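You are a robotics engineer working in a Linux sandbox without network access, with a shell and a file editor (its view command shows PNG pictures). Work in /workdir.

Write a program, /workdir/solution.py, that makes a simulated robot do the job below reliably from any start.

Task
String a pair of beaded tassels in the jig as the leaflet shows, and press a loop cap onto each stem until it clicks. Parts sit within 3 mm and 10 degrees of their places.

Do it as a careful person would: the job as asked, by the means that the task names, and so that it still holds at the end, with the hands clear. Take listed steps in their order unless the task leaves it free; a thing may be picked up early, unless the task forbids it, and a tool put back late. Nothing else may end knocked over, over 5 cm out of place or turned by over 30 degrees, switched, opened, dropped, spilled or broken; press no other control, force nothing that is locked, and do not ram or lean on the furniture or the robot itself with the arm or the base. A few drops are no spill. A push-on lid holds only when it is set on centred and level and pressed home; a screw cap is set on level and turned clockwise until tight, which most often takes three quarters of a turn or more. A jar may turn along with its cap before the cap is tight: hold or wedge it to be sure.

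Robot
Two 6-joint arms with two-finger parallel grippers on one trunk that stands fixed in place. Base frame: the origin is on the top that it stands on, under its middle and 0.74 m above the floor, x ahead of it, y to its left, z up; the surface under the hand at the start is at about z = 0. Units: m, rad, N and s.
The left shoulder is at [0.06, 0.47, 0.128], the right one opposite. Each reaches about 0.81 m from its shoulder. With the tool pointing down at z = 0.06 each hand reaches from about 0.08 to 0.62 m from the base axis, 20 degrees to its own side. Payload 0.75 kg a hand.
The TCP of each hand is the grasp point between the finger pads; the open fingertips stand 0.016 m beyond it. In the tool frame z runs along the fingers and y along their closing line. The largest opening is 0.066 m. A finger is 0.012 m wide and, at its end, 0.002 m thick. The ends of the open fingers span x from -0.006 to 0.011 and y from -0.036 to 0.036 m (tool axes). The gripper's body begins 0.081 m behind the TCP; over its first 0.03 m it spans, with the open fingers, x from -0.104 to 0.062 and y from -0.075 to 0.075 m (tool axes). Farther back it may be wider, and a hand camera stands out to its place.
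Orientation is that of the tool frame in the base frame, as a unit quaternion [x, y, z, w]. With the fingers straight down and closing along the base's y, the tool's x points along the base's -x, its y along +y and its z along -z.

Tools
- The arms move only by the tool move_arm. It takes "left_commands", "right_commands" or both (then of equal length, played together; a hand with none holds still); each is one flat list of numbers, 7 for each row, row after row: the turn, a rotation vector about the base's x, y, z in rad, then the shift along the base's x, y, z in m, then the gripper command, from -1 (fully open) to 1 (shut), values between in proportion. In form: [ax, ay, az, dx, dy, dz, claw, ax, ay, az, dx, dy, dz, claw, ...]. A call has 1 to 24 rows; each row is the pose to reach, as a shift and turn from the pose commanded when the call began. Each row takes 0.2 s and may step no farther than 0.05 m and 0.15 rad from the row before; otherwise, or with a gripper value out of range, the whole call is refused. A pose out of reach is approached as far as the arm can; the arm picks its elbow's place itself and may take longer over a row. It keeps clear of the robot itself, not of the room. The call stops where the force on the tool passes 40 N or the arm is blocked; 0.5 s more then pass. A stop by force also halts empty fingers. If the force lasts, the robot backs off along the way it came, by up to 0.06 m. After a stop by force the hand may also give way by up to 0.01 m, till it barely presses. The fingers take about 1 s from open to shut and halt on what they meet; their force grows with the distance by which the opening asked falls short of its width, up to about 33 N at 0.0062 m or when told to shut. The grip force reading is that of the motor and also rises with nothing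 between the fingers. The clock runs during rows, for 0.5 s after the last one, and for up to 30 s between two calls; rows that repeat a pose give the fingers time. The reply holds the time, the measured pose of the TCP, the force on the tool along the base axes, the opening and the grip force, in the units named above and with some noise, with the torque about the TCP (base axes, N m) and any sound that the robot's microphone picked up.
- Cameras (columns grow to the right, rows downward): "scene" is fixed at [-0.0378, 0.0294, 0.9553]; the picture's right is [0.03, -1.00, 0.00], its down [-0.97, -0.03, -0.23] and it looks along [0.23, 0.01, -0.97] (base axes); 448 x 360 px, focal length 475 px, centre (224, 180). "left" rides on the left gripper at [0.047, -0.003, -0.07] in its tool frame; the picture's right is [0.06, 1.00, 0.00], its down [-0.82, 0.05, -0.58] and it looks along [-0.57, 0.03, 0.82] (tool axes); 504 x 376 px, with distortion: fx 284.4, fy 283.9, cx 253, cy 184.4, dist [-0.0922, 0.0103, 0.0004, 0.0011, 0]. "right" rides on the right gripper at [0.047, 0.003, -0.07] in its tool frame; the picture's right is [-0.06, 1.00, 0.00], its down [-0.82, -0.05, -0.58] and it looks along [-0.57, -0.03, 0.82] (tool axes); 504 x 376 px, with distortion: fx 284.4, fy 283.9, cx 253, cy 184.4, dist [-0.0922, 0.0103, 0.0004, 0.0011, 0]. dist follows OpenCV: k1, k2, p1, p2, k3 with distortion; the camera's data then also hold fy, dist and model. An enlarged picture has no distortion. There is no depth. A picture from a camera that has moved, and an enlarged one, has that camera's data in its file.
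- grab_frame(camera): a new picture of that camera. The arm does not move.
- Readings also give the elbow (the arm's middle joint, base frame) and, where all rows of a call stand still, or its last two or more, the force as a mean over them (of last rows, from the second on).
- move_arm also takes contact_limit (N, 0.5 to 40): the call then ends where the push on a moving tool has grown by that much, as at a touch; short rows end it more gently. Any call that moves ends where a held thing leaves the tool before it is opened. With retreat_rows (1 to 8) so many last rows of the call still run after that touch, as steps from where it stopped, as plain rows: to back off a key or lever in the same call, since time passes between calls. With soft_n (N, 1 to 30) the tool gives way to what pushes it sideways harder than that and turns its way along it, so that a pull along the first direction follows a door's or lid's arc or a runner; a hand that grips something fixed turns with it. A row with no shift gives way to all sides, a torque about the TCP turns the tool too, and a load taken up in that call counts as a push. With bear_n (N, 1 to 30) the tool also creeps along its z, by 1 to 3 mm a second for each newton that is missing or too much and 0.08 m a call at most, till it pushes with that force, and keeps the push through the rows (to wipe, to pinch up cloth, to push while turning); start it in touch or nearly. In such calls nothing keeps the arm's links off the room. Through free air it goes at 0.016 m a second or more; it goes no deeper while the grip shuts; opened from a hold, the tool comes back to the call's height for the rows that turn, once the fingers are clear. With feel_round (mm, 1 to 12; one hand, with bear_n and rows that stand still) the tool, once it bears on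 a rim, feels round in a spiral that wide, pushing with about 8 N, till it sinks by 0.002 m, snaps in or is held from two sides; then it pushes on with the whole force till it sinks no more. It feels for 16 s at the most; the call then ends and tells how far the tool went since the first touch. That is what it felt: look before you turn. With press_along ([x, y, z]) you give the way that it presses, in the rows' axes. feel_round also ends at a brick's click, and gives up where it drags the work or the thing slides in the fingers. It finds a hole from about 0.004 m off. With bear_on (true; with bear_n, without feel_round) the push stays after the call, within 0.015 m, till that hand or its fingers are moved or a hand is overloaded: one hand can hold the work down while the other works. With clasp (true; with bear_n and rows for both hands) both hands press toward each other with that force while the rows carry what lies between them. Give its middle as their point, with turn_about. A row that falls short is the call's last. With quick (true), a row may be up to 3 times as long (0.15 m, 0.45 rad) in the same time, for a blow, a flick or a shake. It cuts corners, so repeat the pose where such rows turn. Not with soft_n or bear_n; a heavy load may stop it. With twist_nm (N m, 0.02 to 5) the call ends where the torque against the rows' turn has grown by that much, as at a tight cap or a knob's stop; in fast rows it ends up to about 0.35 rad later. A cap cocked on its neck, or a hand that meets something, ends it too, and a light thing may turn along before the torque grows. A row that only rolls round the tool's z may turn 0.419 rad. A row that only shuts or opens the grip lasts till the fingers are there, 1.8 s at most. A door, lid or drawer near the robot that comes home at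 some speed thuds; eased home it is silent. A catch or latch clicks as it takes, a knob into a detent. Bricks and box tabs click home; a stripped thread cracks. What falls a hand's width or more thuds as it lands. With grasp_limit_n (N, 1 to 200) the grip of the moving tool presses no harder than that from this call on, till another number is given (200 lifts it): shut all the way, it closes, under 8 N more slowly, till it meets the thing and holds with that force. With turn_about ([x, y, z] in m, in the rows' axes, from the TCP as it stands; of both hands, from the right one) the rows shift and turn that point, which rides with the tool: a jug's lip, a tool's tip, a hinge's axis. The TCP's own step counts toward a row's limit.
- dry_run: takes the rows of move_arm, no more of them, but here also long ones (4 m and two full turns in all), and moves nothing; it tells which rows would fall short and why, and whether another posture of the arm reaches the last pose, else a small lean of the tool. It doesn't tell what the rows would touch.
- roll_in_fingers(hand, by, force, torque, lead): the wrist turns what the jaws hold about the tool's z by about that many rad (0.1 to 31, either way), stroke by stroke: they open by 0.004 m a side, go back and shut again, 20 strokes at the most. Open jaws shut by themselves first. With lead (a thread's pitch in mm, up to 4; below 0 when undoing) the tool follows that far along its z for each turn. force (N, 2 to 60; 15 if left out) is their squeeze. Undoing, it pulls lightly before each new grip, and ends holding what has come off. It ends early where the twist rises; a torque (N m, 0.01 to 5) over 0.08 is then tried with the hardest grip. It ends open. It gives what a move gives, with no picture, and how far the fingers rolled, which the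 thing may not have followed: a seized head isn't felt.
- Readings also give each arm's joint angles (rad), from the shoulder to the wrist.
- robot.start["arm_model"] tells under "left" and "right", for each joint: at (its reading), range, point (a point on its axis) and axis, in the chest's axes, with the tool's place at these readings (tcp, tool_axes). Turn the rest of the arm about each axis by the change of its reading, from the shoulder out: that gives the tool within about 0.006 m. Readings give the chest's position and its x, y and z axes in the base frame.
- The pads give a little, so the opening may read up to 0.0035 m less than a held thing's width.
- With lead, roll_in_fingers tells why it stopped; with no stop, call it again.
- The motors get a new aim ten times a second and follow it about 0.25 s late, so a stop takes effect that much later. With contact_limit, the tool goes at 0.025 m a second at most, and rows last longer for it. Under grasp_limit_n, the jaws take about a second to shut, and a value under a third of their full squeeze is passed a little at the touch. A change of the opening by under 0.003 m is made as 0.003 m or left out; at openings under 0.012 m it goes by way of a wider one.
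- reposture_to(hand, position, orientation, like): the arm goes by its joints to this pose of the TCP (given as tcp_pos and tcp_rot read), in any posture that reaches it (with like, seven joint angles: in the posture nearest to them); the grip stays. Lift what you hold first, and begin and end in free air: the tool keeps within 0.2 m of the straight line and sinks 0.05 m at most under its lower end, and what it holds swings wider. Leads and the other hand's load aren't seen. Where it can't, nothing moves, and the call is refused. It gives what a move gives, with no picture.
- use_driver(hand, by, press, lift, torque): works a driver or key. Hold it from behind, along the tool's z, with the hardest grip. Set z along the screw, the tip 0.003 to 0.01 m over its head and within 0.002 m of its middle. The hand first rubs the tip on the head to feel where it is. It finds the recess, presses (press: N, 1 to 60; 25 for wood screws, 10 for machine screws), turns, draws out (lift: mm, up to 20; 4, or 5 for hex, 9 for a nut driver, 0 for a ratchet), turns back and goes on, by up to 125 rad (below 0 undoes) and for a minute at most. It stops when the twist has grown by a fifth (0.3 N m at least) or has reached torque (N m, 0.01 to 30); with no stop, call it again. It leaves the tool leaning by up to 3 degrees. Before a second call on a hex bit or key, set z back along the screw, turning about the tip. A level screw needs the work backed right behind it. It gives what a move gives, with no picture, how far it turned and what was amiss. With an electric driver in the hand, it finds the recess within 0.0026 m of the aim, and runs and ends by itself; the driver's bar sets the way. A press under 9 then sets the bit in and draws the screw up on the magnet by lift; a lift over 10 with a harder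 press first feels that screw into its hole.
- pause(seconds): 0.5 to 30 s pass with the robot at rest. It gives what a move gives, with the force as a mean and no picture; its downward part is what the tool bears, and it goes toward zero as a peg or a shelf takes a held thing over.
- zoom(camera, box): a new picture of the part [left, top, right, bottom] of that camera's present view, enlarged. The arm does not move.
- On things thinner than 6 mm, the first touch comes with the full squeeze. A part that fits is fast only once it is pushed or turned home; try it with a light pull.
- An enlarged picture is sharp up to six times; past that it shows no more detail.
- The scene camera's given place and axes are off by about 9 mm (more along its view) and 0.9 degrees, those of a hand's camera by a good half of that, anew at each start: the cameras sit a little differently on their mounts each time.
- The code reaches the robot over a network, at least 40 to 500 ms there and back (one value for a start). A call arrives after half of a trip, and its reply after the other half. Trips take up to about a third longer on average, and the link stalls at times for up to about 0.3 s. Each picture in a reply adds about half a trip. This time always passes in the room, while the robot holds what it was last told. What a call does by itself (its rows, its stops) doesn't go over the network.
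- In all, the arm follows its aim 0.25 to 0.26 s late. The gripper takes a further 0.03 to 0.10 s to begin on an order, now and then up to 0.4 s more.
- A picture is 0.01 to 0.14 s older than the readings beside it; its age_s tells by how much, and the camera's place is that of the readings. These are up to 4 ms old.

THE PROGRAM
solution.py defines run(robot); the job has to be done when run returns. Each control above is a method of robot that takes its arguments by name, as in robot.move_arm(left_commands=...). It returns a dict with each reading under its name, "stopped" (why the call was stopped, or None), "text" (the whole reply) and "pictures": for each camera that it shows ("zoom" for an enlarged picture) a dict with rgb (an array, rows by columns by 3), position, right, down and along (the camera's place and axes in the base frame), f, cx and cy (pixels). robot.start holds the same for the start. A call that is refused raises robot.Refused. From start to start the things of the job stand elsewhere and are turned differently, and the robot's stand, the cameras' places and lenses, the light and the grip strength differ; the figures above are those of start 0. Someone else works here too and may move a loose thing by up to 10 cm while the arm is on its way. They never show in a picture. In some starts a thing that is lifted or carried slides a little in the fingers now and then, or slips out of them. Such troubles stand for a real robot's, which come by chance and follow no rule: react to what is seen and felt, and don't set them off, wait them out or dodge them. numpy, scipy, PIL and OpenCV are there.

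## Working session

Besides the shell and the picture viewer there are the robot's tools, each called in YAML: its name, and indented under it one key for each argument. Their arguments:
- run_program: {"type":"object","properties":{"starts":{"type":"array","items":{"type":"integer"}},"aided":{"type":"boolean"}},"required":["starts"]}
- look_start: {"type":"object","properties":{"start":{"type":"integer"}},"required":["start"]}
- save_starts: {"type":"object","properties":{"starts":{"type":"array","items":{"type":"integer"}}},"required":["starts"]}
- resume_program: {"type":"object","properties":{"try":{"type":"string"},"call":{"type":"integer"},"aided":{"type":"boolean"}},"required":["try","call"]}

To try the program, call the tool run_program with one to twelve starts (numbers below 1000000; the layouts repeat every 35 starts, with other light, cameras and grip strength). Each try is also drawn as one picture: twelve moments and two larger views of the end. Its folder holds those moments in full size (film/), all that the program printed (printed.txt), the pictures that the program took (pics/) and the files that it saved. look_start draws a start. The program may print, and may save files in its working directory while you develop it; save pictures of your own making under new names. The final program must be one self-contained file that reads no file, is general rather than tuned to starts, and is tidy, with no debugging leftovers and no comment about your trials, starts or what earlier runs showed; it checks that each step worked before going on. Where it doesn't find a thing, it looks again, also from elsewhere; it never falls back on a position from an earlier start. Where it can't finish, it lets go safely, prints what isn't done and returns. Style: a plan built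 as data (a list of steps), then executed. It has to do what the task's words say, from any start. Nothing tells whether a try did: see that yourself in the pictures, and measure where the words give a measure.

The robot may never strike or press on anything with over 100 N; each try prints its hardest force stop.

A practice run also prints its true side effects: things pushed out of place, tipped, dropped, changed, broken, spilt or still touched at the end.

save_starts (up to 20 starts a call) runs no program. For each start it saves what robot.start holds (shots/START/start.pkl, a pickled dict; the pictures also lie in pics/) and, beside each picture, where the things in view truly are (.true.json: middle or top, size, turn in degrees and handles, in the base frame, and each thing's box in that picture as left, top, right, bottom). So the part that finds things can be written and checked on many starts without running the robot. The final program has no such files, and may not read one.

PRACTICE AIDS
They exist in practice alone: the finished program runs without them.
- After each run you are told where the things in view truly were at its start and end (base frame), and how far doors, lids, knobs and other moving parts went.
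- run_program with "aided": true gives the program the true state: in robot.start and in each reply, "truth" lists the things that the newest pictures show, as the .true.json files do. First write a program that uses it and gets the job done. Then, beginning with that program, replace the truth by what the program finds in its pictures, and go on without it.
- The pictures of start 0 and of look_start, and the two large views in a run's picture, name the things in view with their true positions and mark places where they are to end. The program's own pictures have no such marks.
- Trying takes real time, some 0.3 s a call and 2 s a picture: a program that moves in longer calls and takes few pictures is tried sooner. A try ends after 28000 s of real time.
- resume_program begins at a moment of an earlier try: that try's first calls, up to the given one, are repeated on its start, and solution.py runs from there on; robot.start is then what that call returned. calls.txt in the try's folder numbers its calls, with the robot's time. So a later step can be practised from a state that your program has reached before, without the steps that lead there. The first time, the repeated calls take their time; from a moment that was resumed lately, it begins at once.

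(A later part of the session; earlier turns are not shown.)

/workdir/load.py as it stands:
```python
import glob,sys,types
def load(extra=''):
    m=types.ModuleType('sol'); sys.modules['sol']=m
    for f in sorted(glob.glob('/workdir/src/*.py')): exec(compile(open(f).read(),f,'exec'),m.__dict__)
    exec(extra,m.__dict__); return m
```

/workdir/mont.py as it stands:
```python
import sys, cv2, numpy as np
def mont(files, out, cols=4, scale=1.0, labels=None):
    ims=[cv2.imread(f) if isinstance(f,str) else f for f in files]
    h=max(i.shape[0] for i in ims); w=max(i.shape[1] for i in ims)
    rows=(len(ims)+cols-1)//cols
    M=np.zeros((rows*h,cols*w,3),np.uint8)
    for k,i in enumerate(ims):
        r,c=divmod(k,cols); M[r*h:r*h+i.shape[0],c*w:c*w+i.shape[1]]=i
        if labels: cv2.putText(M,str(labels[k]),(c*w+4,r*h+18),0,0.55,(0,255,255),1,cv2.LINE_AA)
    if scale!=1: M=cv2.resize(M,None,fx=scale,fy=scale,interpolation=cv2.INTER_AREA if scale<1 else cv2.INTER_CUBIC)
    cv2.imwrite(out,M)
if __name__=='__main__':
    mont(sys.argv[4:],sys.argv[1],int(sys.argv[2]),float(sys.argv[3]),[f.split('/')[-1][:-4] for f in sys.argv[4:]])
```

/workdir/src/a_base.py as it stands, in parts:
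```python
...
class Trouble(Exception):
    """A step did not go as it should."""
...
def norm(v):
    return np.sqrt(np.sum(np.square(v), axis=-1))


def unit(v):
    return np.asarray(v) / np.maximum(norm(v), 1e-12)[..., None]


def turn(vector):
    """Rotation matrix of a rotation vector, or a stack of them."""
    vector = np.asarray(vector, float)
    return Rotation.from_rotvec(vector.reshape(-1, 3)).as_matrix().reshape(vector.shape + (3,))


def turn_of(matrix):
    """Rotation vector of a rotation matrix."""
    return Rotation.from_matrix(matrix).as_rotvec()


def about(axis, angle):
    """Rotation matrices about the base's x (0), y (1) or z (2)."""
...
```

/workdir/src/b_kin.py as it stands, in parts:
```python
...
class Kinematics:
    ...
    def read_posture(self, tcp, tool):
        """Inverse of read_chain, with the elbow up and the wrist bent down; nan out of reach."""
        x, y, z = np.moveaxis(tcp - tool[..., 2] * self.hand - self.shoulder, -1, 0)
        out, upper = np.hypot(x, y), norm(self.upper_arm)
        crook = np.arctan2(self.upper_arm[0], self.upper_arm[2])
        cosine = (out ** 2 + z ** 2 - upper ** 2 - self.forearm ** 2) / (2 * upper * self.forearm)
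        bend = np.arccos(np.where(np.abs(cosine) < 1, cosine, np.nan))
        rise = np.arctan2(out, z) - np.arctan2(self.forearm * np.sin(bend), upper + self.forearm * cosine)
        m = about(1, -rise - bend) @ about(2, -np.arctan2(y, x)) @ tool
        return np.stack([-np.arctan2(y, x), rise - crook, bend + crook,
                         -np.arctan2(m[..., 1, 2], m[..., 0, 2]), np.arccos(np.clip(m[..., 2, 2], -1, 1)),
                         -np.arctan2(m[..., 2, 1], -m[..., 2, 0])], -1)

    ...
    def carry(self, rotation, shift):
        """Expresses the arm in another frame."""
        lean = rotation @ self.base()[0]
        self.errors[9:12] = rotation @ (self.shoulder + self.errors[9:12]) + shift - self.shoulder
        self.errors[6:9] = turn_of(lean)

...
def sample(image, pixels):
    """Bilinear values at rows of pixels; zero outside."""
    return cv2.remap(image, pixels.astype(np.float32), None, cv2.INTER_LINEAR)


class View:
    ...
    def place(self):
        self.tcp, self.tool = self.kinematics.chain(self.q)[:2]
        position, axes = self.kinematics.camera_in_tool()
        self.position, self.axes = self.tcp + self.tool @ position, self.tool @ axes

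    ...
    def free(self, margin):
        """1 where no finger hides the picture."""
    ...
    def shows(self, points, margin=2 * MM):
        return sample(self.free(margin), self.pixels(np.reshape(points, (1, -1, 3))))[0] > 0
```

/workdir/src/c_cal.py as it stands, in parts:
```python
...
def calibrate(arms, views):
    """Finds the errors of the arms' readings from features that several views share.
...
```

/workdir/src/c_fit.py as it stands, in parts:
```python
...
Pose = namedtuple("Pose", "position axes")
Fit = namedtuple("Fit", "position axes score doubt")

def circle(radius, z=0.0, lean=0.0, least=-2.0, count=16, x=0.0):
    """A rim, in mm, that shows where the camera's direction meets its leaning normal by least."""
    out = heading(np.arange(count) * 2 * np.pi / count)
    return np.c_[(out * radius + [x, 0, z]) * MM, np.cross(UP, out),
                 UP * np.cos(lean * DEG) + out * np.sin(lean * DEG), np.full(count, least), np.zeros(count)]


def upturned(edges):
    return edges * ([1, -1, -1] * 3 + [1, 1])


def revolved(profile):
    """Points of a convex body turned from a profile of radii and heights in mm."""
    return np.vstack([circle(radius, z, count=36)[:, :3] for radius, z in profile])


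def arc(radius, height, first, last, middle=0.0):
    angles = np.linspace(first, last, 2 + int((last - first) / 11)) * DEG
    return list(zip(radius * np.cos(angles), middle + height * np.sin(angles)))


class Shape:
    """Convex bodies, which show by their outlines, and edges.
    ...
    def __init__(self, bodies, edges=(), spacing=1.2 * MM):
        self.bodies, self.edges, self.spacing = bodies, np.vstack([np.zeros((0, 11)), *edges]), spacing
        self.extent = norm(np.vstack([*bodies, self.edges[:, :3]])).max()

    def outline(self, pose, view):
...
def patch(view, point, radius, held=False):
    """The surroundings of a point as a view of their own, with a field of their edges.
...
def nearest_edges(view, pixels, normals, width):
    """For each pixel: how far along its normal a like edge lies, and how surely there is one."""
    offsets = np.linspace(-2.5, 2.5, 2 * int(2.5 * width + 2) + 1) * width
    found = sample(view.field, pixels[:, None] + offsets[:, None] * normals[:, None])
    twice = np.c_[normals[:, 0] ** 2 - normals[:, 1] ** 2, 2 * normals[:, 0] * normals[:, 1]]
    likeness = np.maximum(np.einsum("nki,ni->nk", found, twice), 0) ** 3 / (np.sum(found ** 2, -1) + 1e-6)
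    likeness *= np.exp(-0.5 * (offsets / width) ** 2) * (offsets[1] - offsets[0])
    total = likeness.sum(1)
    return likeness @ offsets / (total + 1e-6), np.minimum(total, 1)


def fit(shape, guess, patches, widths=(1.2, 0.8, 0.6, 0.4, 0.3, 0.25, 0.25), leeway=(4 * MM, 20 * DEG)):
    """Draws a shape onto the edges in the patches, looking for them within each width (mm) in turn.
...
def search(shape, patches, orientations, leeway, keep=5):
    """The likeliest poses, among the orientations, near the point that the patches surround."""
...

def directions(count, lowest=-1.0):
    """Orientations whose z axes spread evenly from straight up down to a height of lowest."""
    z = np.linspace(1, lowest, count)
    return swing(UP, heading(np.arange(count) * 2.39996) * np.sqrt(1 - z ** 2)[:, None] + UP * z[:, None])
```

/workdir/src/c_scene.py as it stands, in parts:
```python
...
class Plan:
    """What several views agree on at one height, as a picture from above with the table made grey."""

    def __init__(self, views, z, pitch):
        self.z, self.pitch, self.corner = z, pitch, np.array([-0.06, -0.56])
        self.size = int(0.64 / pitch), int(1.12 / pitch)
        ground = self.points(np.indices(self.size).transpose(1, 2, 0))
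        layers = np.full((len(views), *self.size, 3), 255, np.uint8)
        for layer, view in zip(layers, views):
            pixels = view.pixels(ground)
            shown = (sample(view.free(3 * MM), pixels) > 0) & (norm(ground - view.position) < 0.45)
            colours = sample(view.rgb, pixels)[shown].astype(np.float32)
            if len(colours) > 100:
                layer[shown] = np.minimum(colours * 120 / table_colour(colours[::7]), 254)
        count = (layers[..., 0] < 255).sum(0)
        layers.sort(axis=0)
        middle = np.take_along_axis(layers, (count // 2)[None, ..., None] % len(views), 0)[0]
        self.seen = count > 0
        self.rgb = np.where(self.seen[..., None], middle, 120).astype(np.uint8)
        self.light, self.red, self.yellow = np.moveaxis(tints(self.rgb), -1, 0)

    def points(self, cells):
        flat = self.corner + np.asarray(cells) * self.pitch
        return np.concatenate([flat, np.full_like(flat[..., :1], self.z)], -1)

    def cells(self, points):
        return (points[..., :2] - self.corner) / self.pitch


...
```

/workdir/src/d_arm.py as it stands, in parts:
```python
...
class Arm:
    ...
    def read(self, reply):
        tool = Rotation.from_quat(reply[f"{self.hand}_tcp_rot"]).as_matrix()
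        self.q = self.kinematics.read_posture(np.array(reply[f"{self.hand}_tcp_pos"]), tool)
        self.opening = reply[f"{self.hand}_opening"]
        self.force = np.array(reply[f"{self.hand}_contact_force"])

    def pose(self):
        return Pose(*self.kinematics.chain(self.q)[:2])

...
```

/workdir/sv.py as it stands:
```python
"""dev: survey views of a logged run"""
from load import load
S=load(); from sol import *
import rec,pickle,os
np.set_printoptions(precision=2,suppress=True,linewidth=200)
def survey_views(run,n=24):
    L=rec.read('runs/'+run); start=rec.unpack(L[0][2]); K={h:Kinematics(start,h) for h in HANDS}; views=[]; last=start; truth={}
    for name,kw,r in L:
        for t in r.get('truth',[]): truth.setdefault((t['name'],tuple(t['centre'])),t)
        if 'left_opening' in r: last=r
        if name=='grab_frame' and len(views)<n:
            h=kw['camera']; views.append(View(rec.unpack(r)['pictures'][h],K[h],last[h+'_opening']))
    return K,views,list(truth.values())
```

```bash
cd /workdir; python3 - <<'E'
s=open('src/b_kin.py').read()
s=s.replace("bend = np.arccos(np.where(np.abs(cosine) < 1, cosine, np.nan))","bend = np.arccos(np.clip(cosine, -1, 1))").replace("upper + self.forearm * cosine)","upper + self.forearm * np.cos(bend))")
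s=s.replace("with the elbow up and the wrist bent down; nan out of reach.","with the elbow up; out of reach, the arm is stretched.")
open('src/b_kin.py','w').write(s)
s=open('src/c_fit.py').read()
s=s.replace('''def circle(radius, z=0.0, lean=0.0, least=-2.0, count=16, x=0.0):''','''def circle(radius, z=0.0, lean=0.0, least=-2.0, count=16, x=0.0):''')
s=s.replace('''        self.extent = norm(np.vstack([*bodies, self.edges[:, :3]])).max()
''','''        self.points = np.vstack([*bodies, self.edges[:, :3]])
        self.extent = norm(self.points).max()
''')
s=s.replace('''def directions(''','''def best_fit(shape, guesses, patches, **options):
    return max((fit(shape, guess, patches, **options) for guess in guesses), key=lambda found: found.score)


def directions(''')
open('src/c_fit.py','w').write(s)
E
cat > src/c_things.py <<'E'


# ---------------------------------------------------------------- the things

def bore(z, depth=1.2):
    """The rims of the countersunk hole in a top face."""
    return [circle(3.1, z, 0, 0.15), circle(1.9, z - depth, -15, 0.6)]


def bead(profile, edges):
    """A shape with two like ends, from its upper half."""
    return Shape([revolved(profile + [(r, -z) for r, z in profile])], edges + [upturned(e) for e in edges])


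def wire(edges, thickness):
    """Both sides of a wire that runs along some edges."""
    return [edges + np.eye(11)[10] * side * thickness / 2 * MM for side in (-1, 1)]


def standing(ring, z):
    """A flat ring set up in the plane of x and z, without the part that is sunk in its holder."""
    ring = ring[:, [0, 2, 1, 3, 5, 4, 6, 8, 7, 9, 10]]
    return ring[ring[:, 2] > 0.8 * ring[:, 2].min()] + np.eye(11)[2] * z * MM


def block(size, edges=()):
    """A box with its origin in the middle of its top."""
    corners = np.array([(1, 1, 0), (-1, 1, 0), (-1, -1, 0), (1, -1, 0)]) * size / 2
    rim = [[*(a + (b - a) * share), *unit(b - a), *UP, 0, 0]
           for a, b in zip(corners, np.roll(corners, 1, 0)) for share in np.linspace(0.05, 0.95, 25)]
    return Shape([np.vstack([corners, corners - UP * size[2]])], [np.array(rim), *edges], 8 * MM)


BOARD_SIZE, PIN_PITCH, PIN_TOP = np.array([164, 164, 8]) * MM, 56 * MM, 15 * MM
JIG_SIZE, SOCKET_OFFSET = np.array([170, 70, 40]) * MM, 50 * MM
TASSEL_LENGTH, TASSEL_HEAD = 164 * MM, 62 * MM

BOARD = block(BOARD_SIZE)
JIG = block(JIG_SIZE, [circle(radius, 1.5, 0, 0, 24, x) for radius in (14.4, 17.2) for x in (-50, 50)])
TASSEL = Shape([revolved([(13, 8), (11.5, 41)]), revolved([(8.8, 48), (11.3, 55.4), (10, 62.2)]),
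                revolved([(1.2, 74), (1.2, 163.2), (0.6, 164)])], [circle(10, 62.2, 20, 0)], 2 * MM)
BELL = Shape([revolved(arc(12.8, 16.4, 0, 76, -7.6))], bore(8, 1.5) + [upturned(circle(12.8, 7.6, 0, 0))])
BALL = bead(arc(13, 12.2, 0, 70), bore(11.3))
SPACER = bead([(9.6, 0), (8.9, 3.9), (3.1, 4.6)], bore(4.6) + [circle(8.9, 3.9, 50, -0.3, 32)])
DRUM = bead([(10.2, 6), (7, 11)], bore(11) + [circle(7, 11, 25, -0.1, 24), *wire(circle(10, 6, 80, 0.1, 24), 1)])
PEARL = bead(arc(8.5, 8.5, 0, 55.5), bore(7) + [circle(4.8, 7, 15, 0.1)])
CAP = Shape([revolved([(6.1, -7), (6.4, -6.5), (6.4, 3.8), (4, 7)])],
            [circle(4, 7, 20, 0.1), upturned(circle(6.2, 7, 0, 0))])
LOOPED_CAP = Shape(CAP.bodies, [CAP.edges, *wire(standing(circle(4.1, count=24), 11.4), 1.8)])

# width: across the jaws; foot: how far the lower face lies under the origin; two_ended: either end may lead.
Kind = namedtuple("Kind", "name colour shape width foot two_ended")
KINDS = {kind.name: kind for kind in [
    Kind("tassel", "pink", TASSEL, 2.5 * MM, 0, False),
    Kind("bell cap", "brass", BELL, 25 * MM, 8 * MM, False),
    Kind("silk ball", "pink", BALL, 26 * MM, 11.5 * MM, True),
    Kind("stone spacer", "plain", SPACER, 18 * MM, 4.5 * MM, True),
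    Kind("drum bead", "green", DRUM, 20 * MM, 11 * MM, True),
    Kind("pearl", "plain", PEARL, 17 * MM, 7 * MM, True),
    Kind("loop cap", "brass", CAP, 13 * MM, 7 * MM, False),
    Kind("spare bead", "other", BALL, 26 * MM, 11.5 * MM, True),
]}


def tints(rgb):
    """Lightness, red over green and green over blue, as logarithms."""
    r, g, b = np.moveaxis(np.log(rgb + np.float32(4)), -1, 0)
    return np.stack([(r + g + b) / 3 - np.log(124), r - g, g - b], -1)


def colour_masks(tint):
    red, yellow = tint[..., 1], tint[..., 2]
    masks = {"pink": (red > 0.5) & (yellow < -0.1), "green": (red < -0.25) & (yellow > 0),
             "brass": (np.abs(red - 0.2) < 0.25) & (yellow > 0.5), "plain": np.hypot(red, yellow) < 0.14}
    masks["other"] = (np.hypot(red, yellow) > 0.55) & ~np.any(list(masks.values()), 0)
    return masks
E
mv src/c_scene.py src/c_u_scene.py
cat > src/c_u_scene.py <<'E'


# ---------------------------------------------------------------- the table from above

class Overview:
    """What several views agree on at one height, as a picture from above with the table made grey."""

    def __init__(self, views, z, pitch):
        self.z, self.pitch, self.corner = z, pitch, np.array([-0.08, -0.56])
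        self.size = int(0.66 / pitch), int(1.12 / pitch)
        self.ground = self.points(np.indices(self.size).transpose(1, 2, 0))
        layers = np.full((len(views), *self.size, 3), 255, np.uint8)
        for layer, view in zip(layers, views):
            pixels = view.pixels(self.ground)
            shown = (sample(view.free(3 * MM), pixels) > 0) & (norm(self.ground - view.position) < 0.48)
            colours = sample(view.rgb, pixels)[shown].astype(np.float32)
            if len(colours) > 100:
                layer[shown] = np.minimum(colours * 120 / table_colour(colours[::7]), 254)
        count = (layers[..., 0] < 255).sum(0)
        layers.sort(axis=0)
        middle = np.take_along_axis(layers, (count // 2)[None, ..., None] % len(views), 0)[0]
        self.seen = count > 0
        self.rgb = np.where(self.seen[..., None], middle, 120).astype(np.uint8)
        self.tint = tints(self.rgb)

    def points(self, cells):
        flat = self.corner + np.asarray(cells) * self.pitch
        return np.concatenate([flat, np.full_like(flat[..., :1], self.z)], -1)

    def at(self, image, points):
        cells = np.round((points[..., :2] - self.corner) / self.pitch).astype(int)
        return image[tuple(np.moveaxis(np.clip(cells, 0, np.subtract(self.size, 1)), -1, 0))]

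    def disc(self, radius):
        return cv2.getStructuringElement(cv2.MORPH_ELLIPSE, (2 * round(radius / self.pitch) + 1,) * 2)

    def peaks(self, image, least, apart):
        """Cells of the highest points, best first."""
        top = (image >= cv2.dilate(image, self.disc(apart))) & (image > least)
        return np.argwhere(top)[np.argsort(-image[top])]

    def wooden_blocks(self, size, dark):
        """Rough poses of light or dark wooden rectangles, best first."""
        red, yellow = self.tint[..., 1], self.tint[..., 2]
        wood = ((red > 0.1) & (red < 0.5) & (yellow > 0.05) & (yellow < 0.5)).astype(np.float32)
        wood *= np.where((red > yellow) == dark, 1, 0.4).astype(np.float32)
        half = int(0.75 * size[0] / self.pitch)
        around = np.pad(np.indices((2 * half + 1,) * 2).transpose(1, 2, 0) - half, [(0, 0), (0, 0), (0, 1)])
        angles, scores = np.arange(0, 180, 4) * DEG, []
        for angle in angles:
            beyond = (np.abs(around @ about(2, angle) * self.pitch) - size / 2)[..., :2].max(2)
            inside, border = beyond < 0, (beyond >= 0) & (beyond < 12 * MM)
            scores.append(cv2.filter2D(wood, -1, np.float32(inside / inside.sum() - 0.7 * border / border.sum())))
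        best = np.argmax(scores, 0)
        return [Pose(self.points(cell) * [1, 1, 0] + UP * size[2], about(2, angles[best[tuple(cell)]]))
                for cell in self.peaks(np.max(scores, 0), 0.2, 0.05)]

    def spots(self):
        """How much each cell's surroundings change in every direction, as round a small thing."""
        smooth = cv2.GaussianBlur(self.tint, (0, 0), 1.5 * MM / self.pitch)
        dx, dy = (cv2.Sobel(smooth, -1, *order, scale=MM / self.pitch / 8) for order in ((1, 0), (0, 1)))
        xx, yy, xy = (cv2.GaussianBlur((a * b).sum(2), (0, 0), 7 * MM / self.pitch)
                      for a, b in ((dx, dx), (dy, dy), (dx, dy)))
        return np.sqrt(np.maximum((xx + yy) / 2 - np.hypot((xx - yy) / 2, xy), 0))


def table_colour(colours):
    tint = norm(tints(colours)[:, 1:])
    return np.median(colours[tint <= np.percentile(tint, 40)], axis=0) + 1


def best_views(views, points, count):
    """The views that show the most of some points, the nearest first."""
    shares = [view.shows(points).mean() for view in views]
    ranked = sorted(zip(shares, views), key=lambda pair: norm(points.mean(0) - pair[1].position) - pair[0])
    return [view for share, view in ranked[:count] if share > 0.4]


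def fit_block(shape, rough, views):
    near = best_views(views, rough.position + shape.edges[::5, :3] @ rough.axes.T, 6)
    if not near:
        return Fit(*rough, 0, np.ones(6))
    patches = [patch(view, rough.position, 1.3 * shape.extent) for view in near]
    guesses = search(shape, patches, about(2, np.arange(-6, 7, 2) * DEG) @ rough.axes, [0.014, 0.014, 0.012], 2)
    return best_fit(shape, guesses, patches, widths=(3, 2, 2, 1.5, 1, 1, 0.7, 0.5), leeway=(5 * MM, 3 * DEG))


def find_jig(views):
    fits = [fit_block(JIG, rough, views) for rough in Overview(views, JIG_SIZE[2], 3 * MM).wooden_blocks(JIG_SIZE, True)[:3]]
    fits = [found for found in fits if found.score > 0.3]
    if not fits:
        raise Trouble("the jig is not to be seen")
    return max(fits, key=lambda found: found.score)


def level(arms, views):
    """Turns and shifts each arm's frame till the table is at z = 0 and both agree on the jig."""
    boards = Overview(views, BOARD_SIZE[2], 3 * MM).wooden_blocks(BOARD_SIZE, False)[:2]
    jig, motions = find_jig(views), []
    for arm in arms:
        own = [view for view in views if view.kinematics is arm]
        board = min(boards, key=lambda pose: norm(pose.position - arm.shoulder), default=None)
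        rows, values = [np.diag(np.repeat([1 / 0.02, 1 / 0.01], 3))], [np.zeros(6)]
        for shape, rough, top, weights in ((BOARD, board, BOARD_SIZE[2], UP), (JIG, jig, JIG_SIZE[2], np.ones(3))):
            found = rough and fit_block(shape, Pose(*rough[:2]), own)
            for corner in shape.bodies[0][:4] if found and found.score > 0.3 else ():
                seen, wanted = found.position + found.axes @ corner, rough.position + rough.axes @ corner
                rows.append(np.c_[np.cross(np.eye(3), seen).T, np.eye(3)] * weights[:, None] / MM)
                values.append((np.r_[wanted[:2], top] - seen) * weights / MM)
        motion = np.linalg.lstsq(np.vstack(rows), np.concatenate(values), rcond=None)[0]
        arm.carry(turn(motion[:3]), motion[3:])
        motions.append(motion)
    for view in views:
        view.place()
    return np.mean(motions, 0)


Box = namedtuple("Box", "position axes half")


def box_distance(box, points):
    beyond = np.abs((points - box.position) @ box.axes) - box.half
    return norm(np.maximum(beyond, 0)) + np.minimum(beyond.max(-1), 0)


def solid(pose, size):
    return Box(pose.position - UP * size[2], pose.axes, size * [0.5, 0.5, 2])


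def find_leaflet(points):
    """The space that the leaflet and its stand may fill, from the features that lie on it."""
    width, points = 0.42, points[points[:, 2] > 0.02]
    trios = points[np.random.default_rng(0).integers(len(points), size=(3000, 3))]
    normals = unit(np.cross(trios[:, 1] - trios[:, 0], trios[:, 2] - trios[:, 0]))
    on = np.abs(np.einsum("nki,ni->nk", points - trios[:, :1], normals)) < 4 * MM
    on = on[np.argmax(on.sum(1) * (np.abs(np.abs(normals[:, 2]) - 0.47) < 0.2))]
    if on.sum() < 12:
        raise Trouble("the leaflet is not to be seen")
    middle = points[on].mean(0)
    normal = np.linalg.svd(points[on] - middle)[2][2]
    normal *= np.sign(normal[2])
    along = unit(np.cross(UP, normal))
    axes = np.c_[normal, along, np.cross(normal, along)]
    low, high = np.percentile((points[on] - middle) @ along, [1, 99])
    half = np.array([0.15, max(width - (high - low) / 2, width / 2), 0.16])
    return Box(middle + axes @ [-half[0], (low + high) / 2, 0.15 - middle[2] / axes[2, 2]], axes, half)
E
cat > t_scene.py <<'E'
from sv import *
from mont import mont
import time
RUNS=['009_start1','009_start15','008_start22','008_start3','010_start5','010_start7','010_start11','010_start12']
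ims=[]
for run in RUNS:
    K,views,T=survey_views(run); A=list(K.values()); P,ag=calibrate(A,views); t0=time.time()
    m=level(A,views); P=P@turn(m[:3]).T+m[3:]; t1=time.time()
    jig=find_jig(views); bs=[fit_block(BOARD,b,views) for b in Overview(views,.008,3*MM).wooden_blocks(BOARD_SIZE,False)[:2]]
    lf=find_leaflet(P); tj=[t for t in T if 'jig' in t['name']][0]
    print(run,m*1e3,'jig',(jig.position-tj['centre'])*1e3,round(jig.score,2),[(round(b.position[2]*1e3,1),round(b.score,2),(turn_of(b.axes)/DEG).round(1)) for b in bs],lf.half[1].round(2),lf.axes[:,0],round(t1-t0,1))
    pickle.dump((K,views,T,P,jig,bs,lf),open(f'tmp/{run}.pkl','wb'))
    o=Overview(views,.012,1.5*MM); s=o.spots(); im=np.ascontiguousarray(o.rgb[...,::-1])
    im[(np.abs(box_distance(lf,o.ground))<.001)]=(0,0,255)
    for c in o.peaks(s,.005,.012):
        cv2.circle(im,(int(c[1]),int(c[0])),9,(0,0,255) if s[tuple(c)]>.012 else (0,255,255),1)
    ims.append(im[::-1,::-1])
mont(ims[:6],'tmp/m.png',2,1.1)
E
python3 t_scene.py
```

```text
009_start1 [ 0.5   0.58  0.93 -0.08 -0.83 -0.38] jig [ 4.33 -0.51 19.1 ] 0.53 [(np.float64(8.2), np.float64(0.63), array([ 0.1, -0.1,  0.1])), (np.float64(8.1), np.float64(0.67), array([ 0.1,  0.1, -0. ]))] 0.22 [-0.86 -0.03  0.5 ] 3.8
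009_start15 [ 3.32 -0.14 -0.03  0.12  0.07 -1.74] jig [ 0.09 -1.13 19.13] 0.71 [(np.float64(8.0), np.float64(0.65), array([-0. , -0.1, -0.4])), (np.float64(7.9), np.float64(0.67), array([ 0.4, -0.1, -0.1]))] 0.24 [-0.86  0.07  0.51] 3.2
008_start22 [ 3.17 -2.09  3.33 -0.47 -3.01  0.29] jig [-0.77 -1.15 19.1 ] 0.68 [(np.float64(7.9), np.float64(0.65), array([ 0.2, -0. ,  0.3])), (np.float64(8.1), np.float64(0.69), array([ 0.2, -0. ,  0.3]))] 0.3 [-0.86  0.11  0.5 ] 3.4
008_start3 [ 0.06  2.18 -2.24  0.09  0.59 -0.48] jig [-3.3   1.68 19.2 ] 0.62 [(np.float64(8.2), np.float64(0.63), array([ 0.1, -0.2, -0.4])), (np.float64(7.7), np.float64(0.64), array([ 0.3, -0.1, -0.3]))] 0.26 [-0.85  0.17  0.51] 4.0Traceback (most recent call last):
  File "/workdir/t_scene.py", line 8, in <module>
    m=level(A,views); P=P@turn(m[:3]).T+m[3:]; t1=time.time()
  File "/workdir/src/c_u_scene.py", line 99, in level
    jig, motions = find_jig(views), []
                   ~~~~~~~~^^^^^^^
  File "/workdir/src/c_u_scene.py", line 92, in find_jig
    raise Trouble("the jig is not to be seen")
sol.Trouble: the jig is not to be seen
```

View /workdir/tmp/m.png

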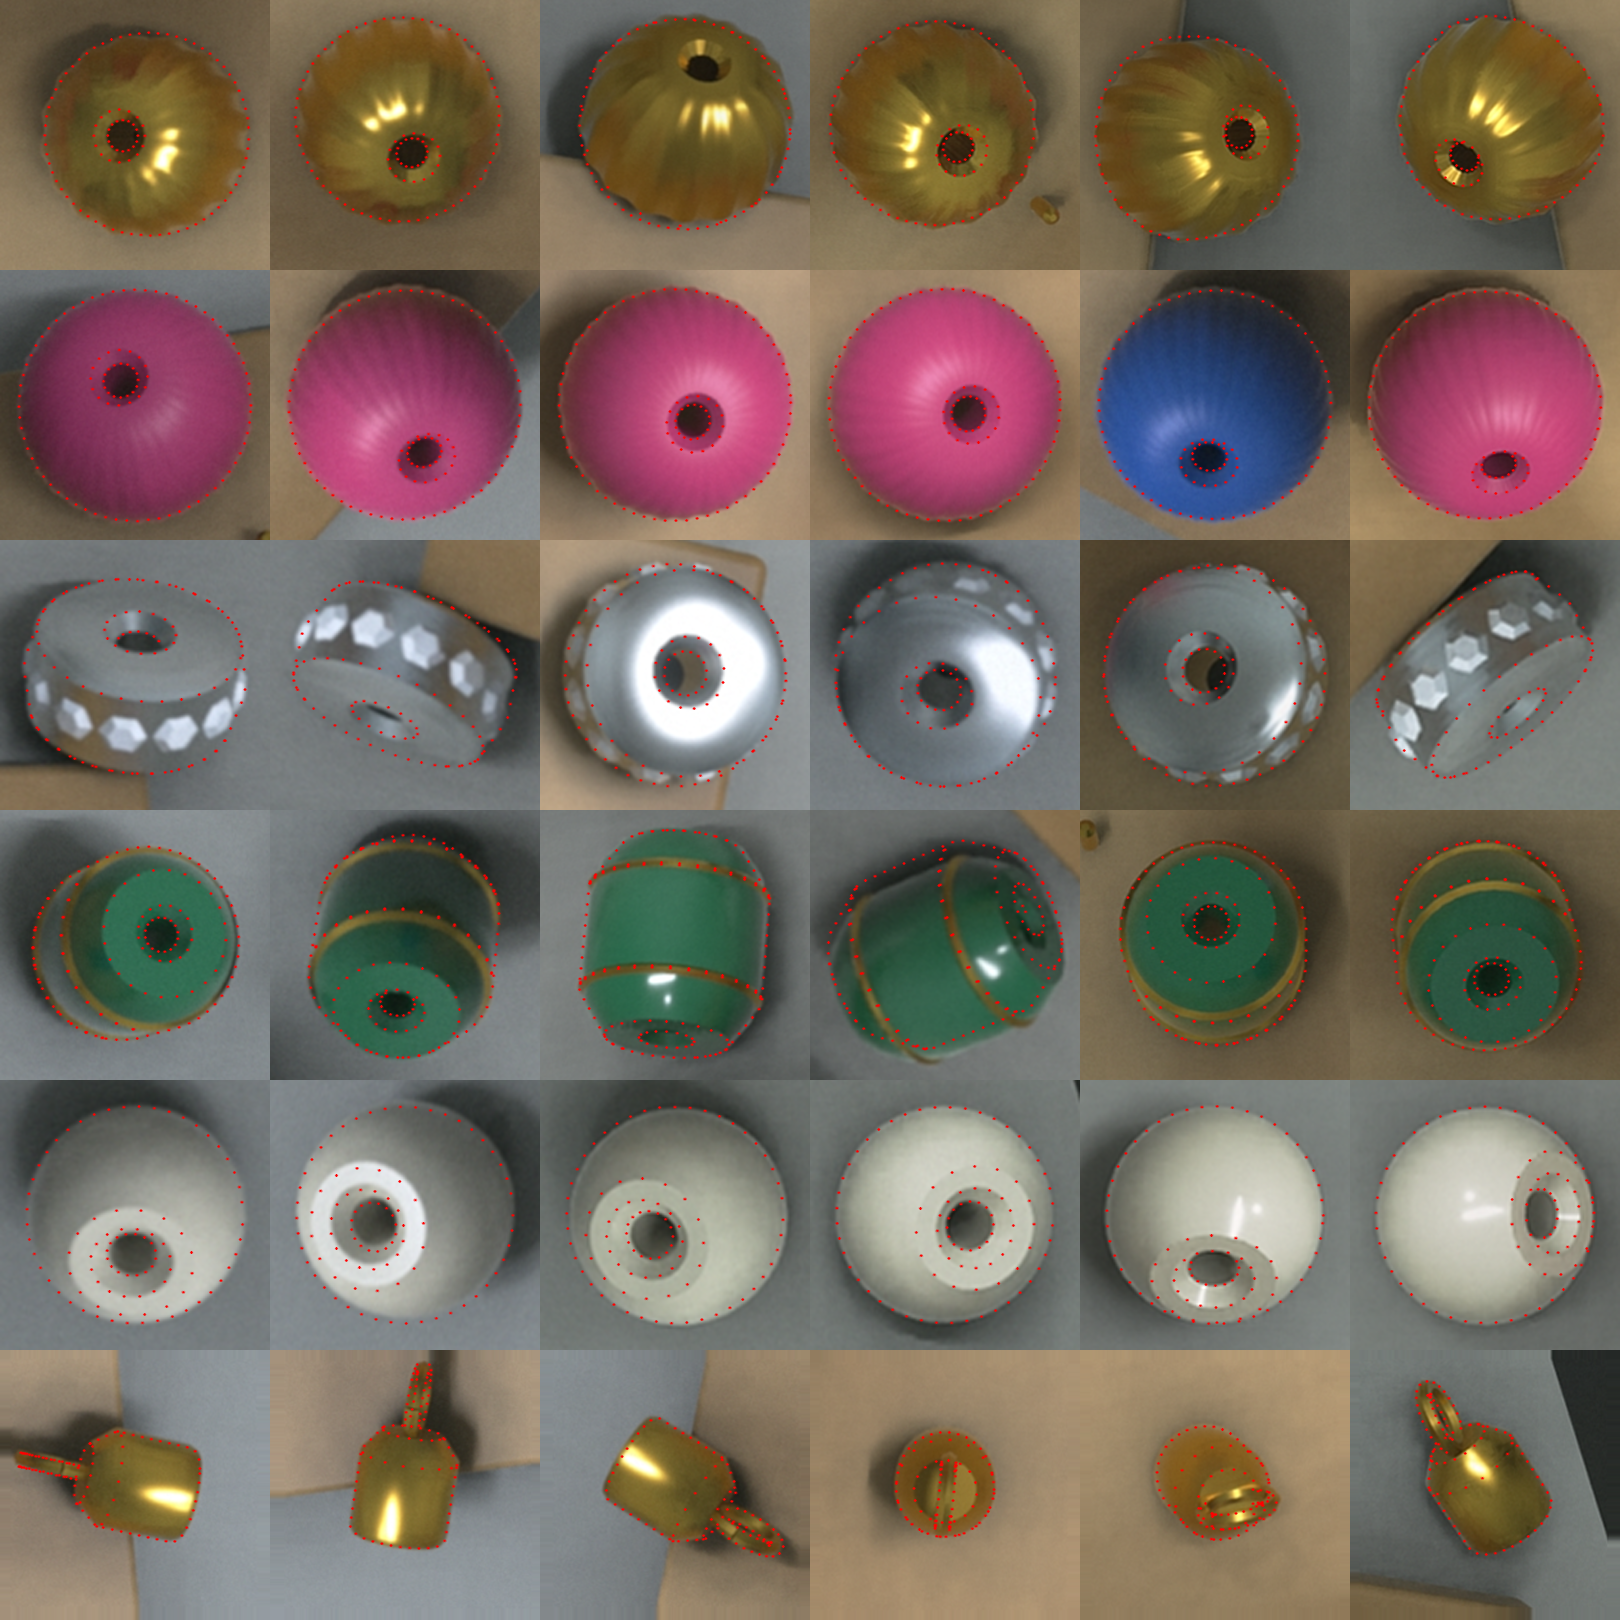

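```bash
cd /workdir; rm tmp/m.png; cat > t_x.py <<'E'
from sv import *
from mont import mont
ims=[]
for run in ['010_start5','010_start7','010_start11','010_start12']:
    K,views,T=survey_views(run); A=list(K.values()); P,ag=calibrate(A,views)
    o=Overview(views,.04,3*MM); R=o.wooden_blocks(JIG_SIZE,True)
    print(run,len(P),ag,[(r.position[:2],round(fit_block(JIG,r,views).score,2)) for r in R[:3]],[t['centre'] for t in T if 'jig' in t['name']]); ims.append(o.rgb[::-1,::-1,::-1])
mont(ims,'tmp/m.png',2,1.3)
E
python3 t_x.py
```

```text
010_start5 512 [np.int64(2209), np.int64(1341)] [(array([ 0.45, -0.12]), np.float64(0.18)), (array([ 0.45, -0.13]), np.float64(0.18)), (array([ 0.45, -0.13]), np.float64(0.18))] [[0.21, -0.02, 0.021]]
010_start7 541 [np.int64(2555), np.int64(1113)] [(array([0.18, 0.  ]), np.float64(0.51)), (array([ 0.4 , -0.14]), np.float64(0.18)), (array([ 0.4 , -0.14]), np.float64(0.19))] [[0.185, 0.005, 0.021]]
010_start11 415 [np.int64(1951), np.int64(1260)] [(array([ 0.19, -0.03]), np.float64(0.52)), (array([ 0.44, -0.21]), np.float64(0.17)), (array([ 0.44, -0.21]), np.float64(0.16))] [[0.188, -0.025, 0.021]]
010_start12 414 [np.int64(1853), np.int64(1088)] [(array([ 0.46, -0.2 ]), np.float64(0.18)), (array([ 0.46, -0.2 ]), np.float64(0.17)), (array([0.3 , 0.02]), np.float64(0.63))] [[0.299, 0.013, 0.021]]
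```

View /workdir/tmp/m.png

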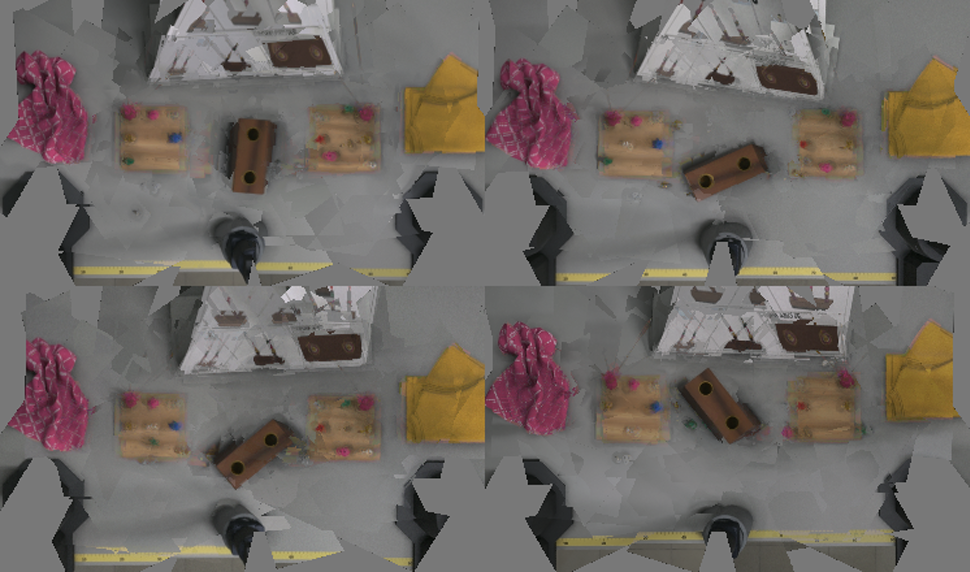

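```bash
cd /workdir; python3 - <<'E'
s=open('src/c_u_scene.py').read()
s=s.replace('''        top = (image >= cv2.dilate(image, self.disc(apart))) & (image > least)
        return np.argwhere(top)[np.argsort(-image[top])]
''','''        top, cells = (image >= cv2.dilate(image, self.disc(apart))) & (image > least), []
        for cell in np.argwhere(top)[np.argsort(-image[top])]:
            if all(norm(cell - other) * self.pitch > apart for other in cells):
                cells.append(cell)
        return cells
''').replace("JIG_SIZE, True)[:3]","JIG_SIZE, True)[:4]")
open('src/c_u_scene.py','w').write(s)
E
sed -i "s/\[(round(b.position\[2\]\*1e3,1),round(b.score,2),(turn_of(b.axes)\/DEG).round(1)) for b in bs\]/np.array([[b.position[2]*1e3,b.score] for b in bs]).ravel()/; s/ims\[:6\]/ims[2:]/" t_scene.py; python3 t_scene.py
```

```text
009_start1 [ 0.5   0.58  0.93 -0.08 -0.83 -0.38] jig [ 4.33 -0.51 19.1 ] 0.53 [8.17 0.63 8.12 0.67] 0.22 [-0.86 -0.03  0.5 ] 6.2
009_start15 [ 3.32 -0.14 -0.03  0.12  0.07 -1.74] jig [ 0.09 -1.13 19.13] 0.71 [7.99 0.65 7.85 0.67] 0.24 [-0.86  0.07  0.51] 4.2
008_start22 [ 3.17 -2.09  3.33 -0.47 -3.01  0.29] jig [-0.77 -1.15 19.1 ] 0.68 [7.9  0.65 8.06 0.69] 0.3 [-0.86  0.11  0.5 ] 5.9
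008_start3 [ 0.06  2.18 -2.24  0.09  0.59 -0.48] jig [-3.3   1.68 19.2 ] 0.62 [8.19 0.63 7.71 0.64] 0.26 [-0.85  0.17  0.51] 5.8
010_start5 [-2.22  4.11 -2.08 -0.15  1.13  0.35] jig [ 8.25 -2.48 18.99] 0.63 [8.02 0.65 8.01 0.72] 0.21 [-0.87 -0.04  0.5 ] 5.7
010_start7 [ 4.07 -0.66  1.   -0.06 -0.74 -1.08] jig [-5.1  -0.82 18.94] 0.55 [8.01 0.63 7.99 0.68] 0.23 [-0.86  0.13  0.5 ] 5.3
010_start11 [-6.11  5.13 -3.75  0.24  2.    1.78] jig [ 3.07 -4.91 18.93] 0.56 [7.98 0.65 8.05 0.65] 0.23 [-0.86 -0.04  0.51] 5.2
010_start12 [ 3.09 -3.58  1.94  0.18 -1.06 -0.78] jig [ 3.42  3.8  19.17] 0.64 [8.14 0.7  8.01 0.69] 0.21 [-0.86  0.02  0.51] 6.2
```

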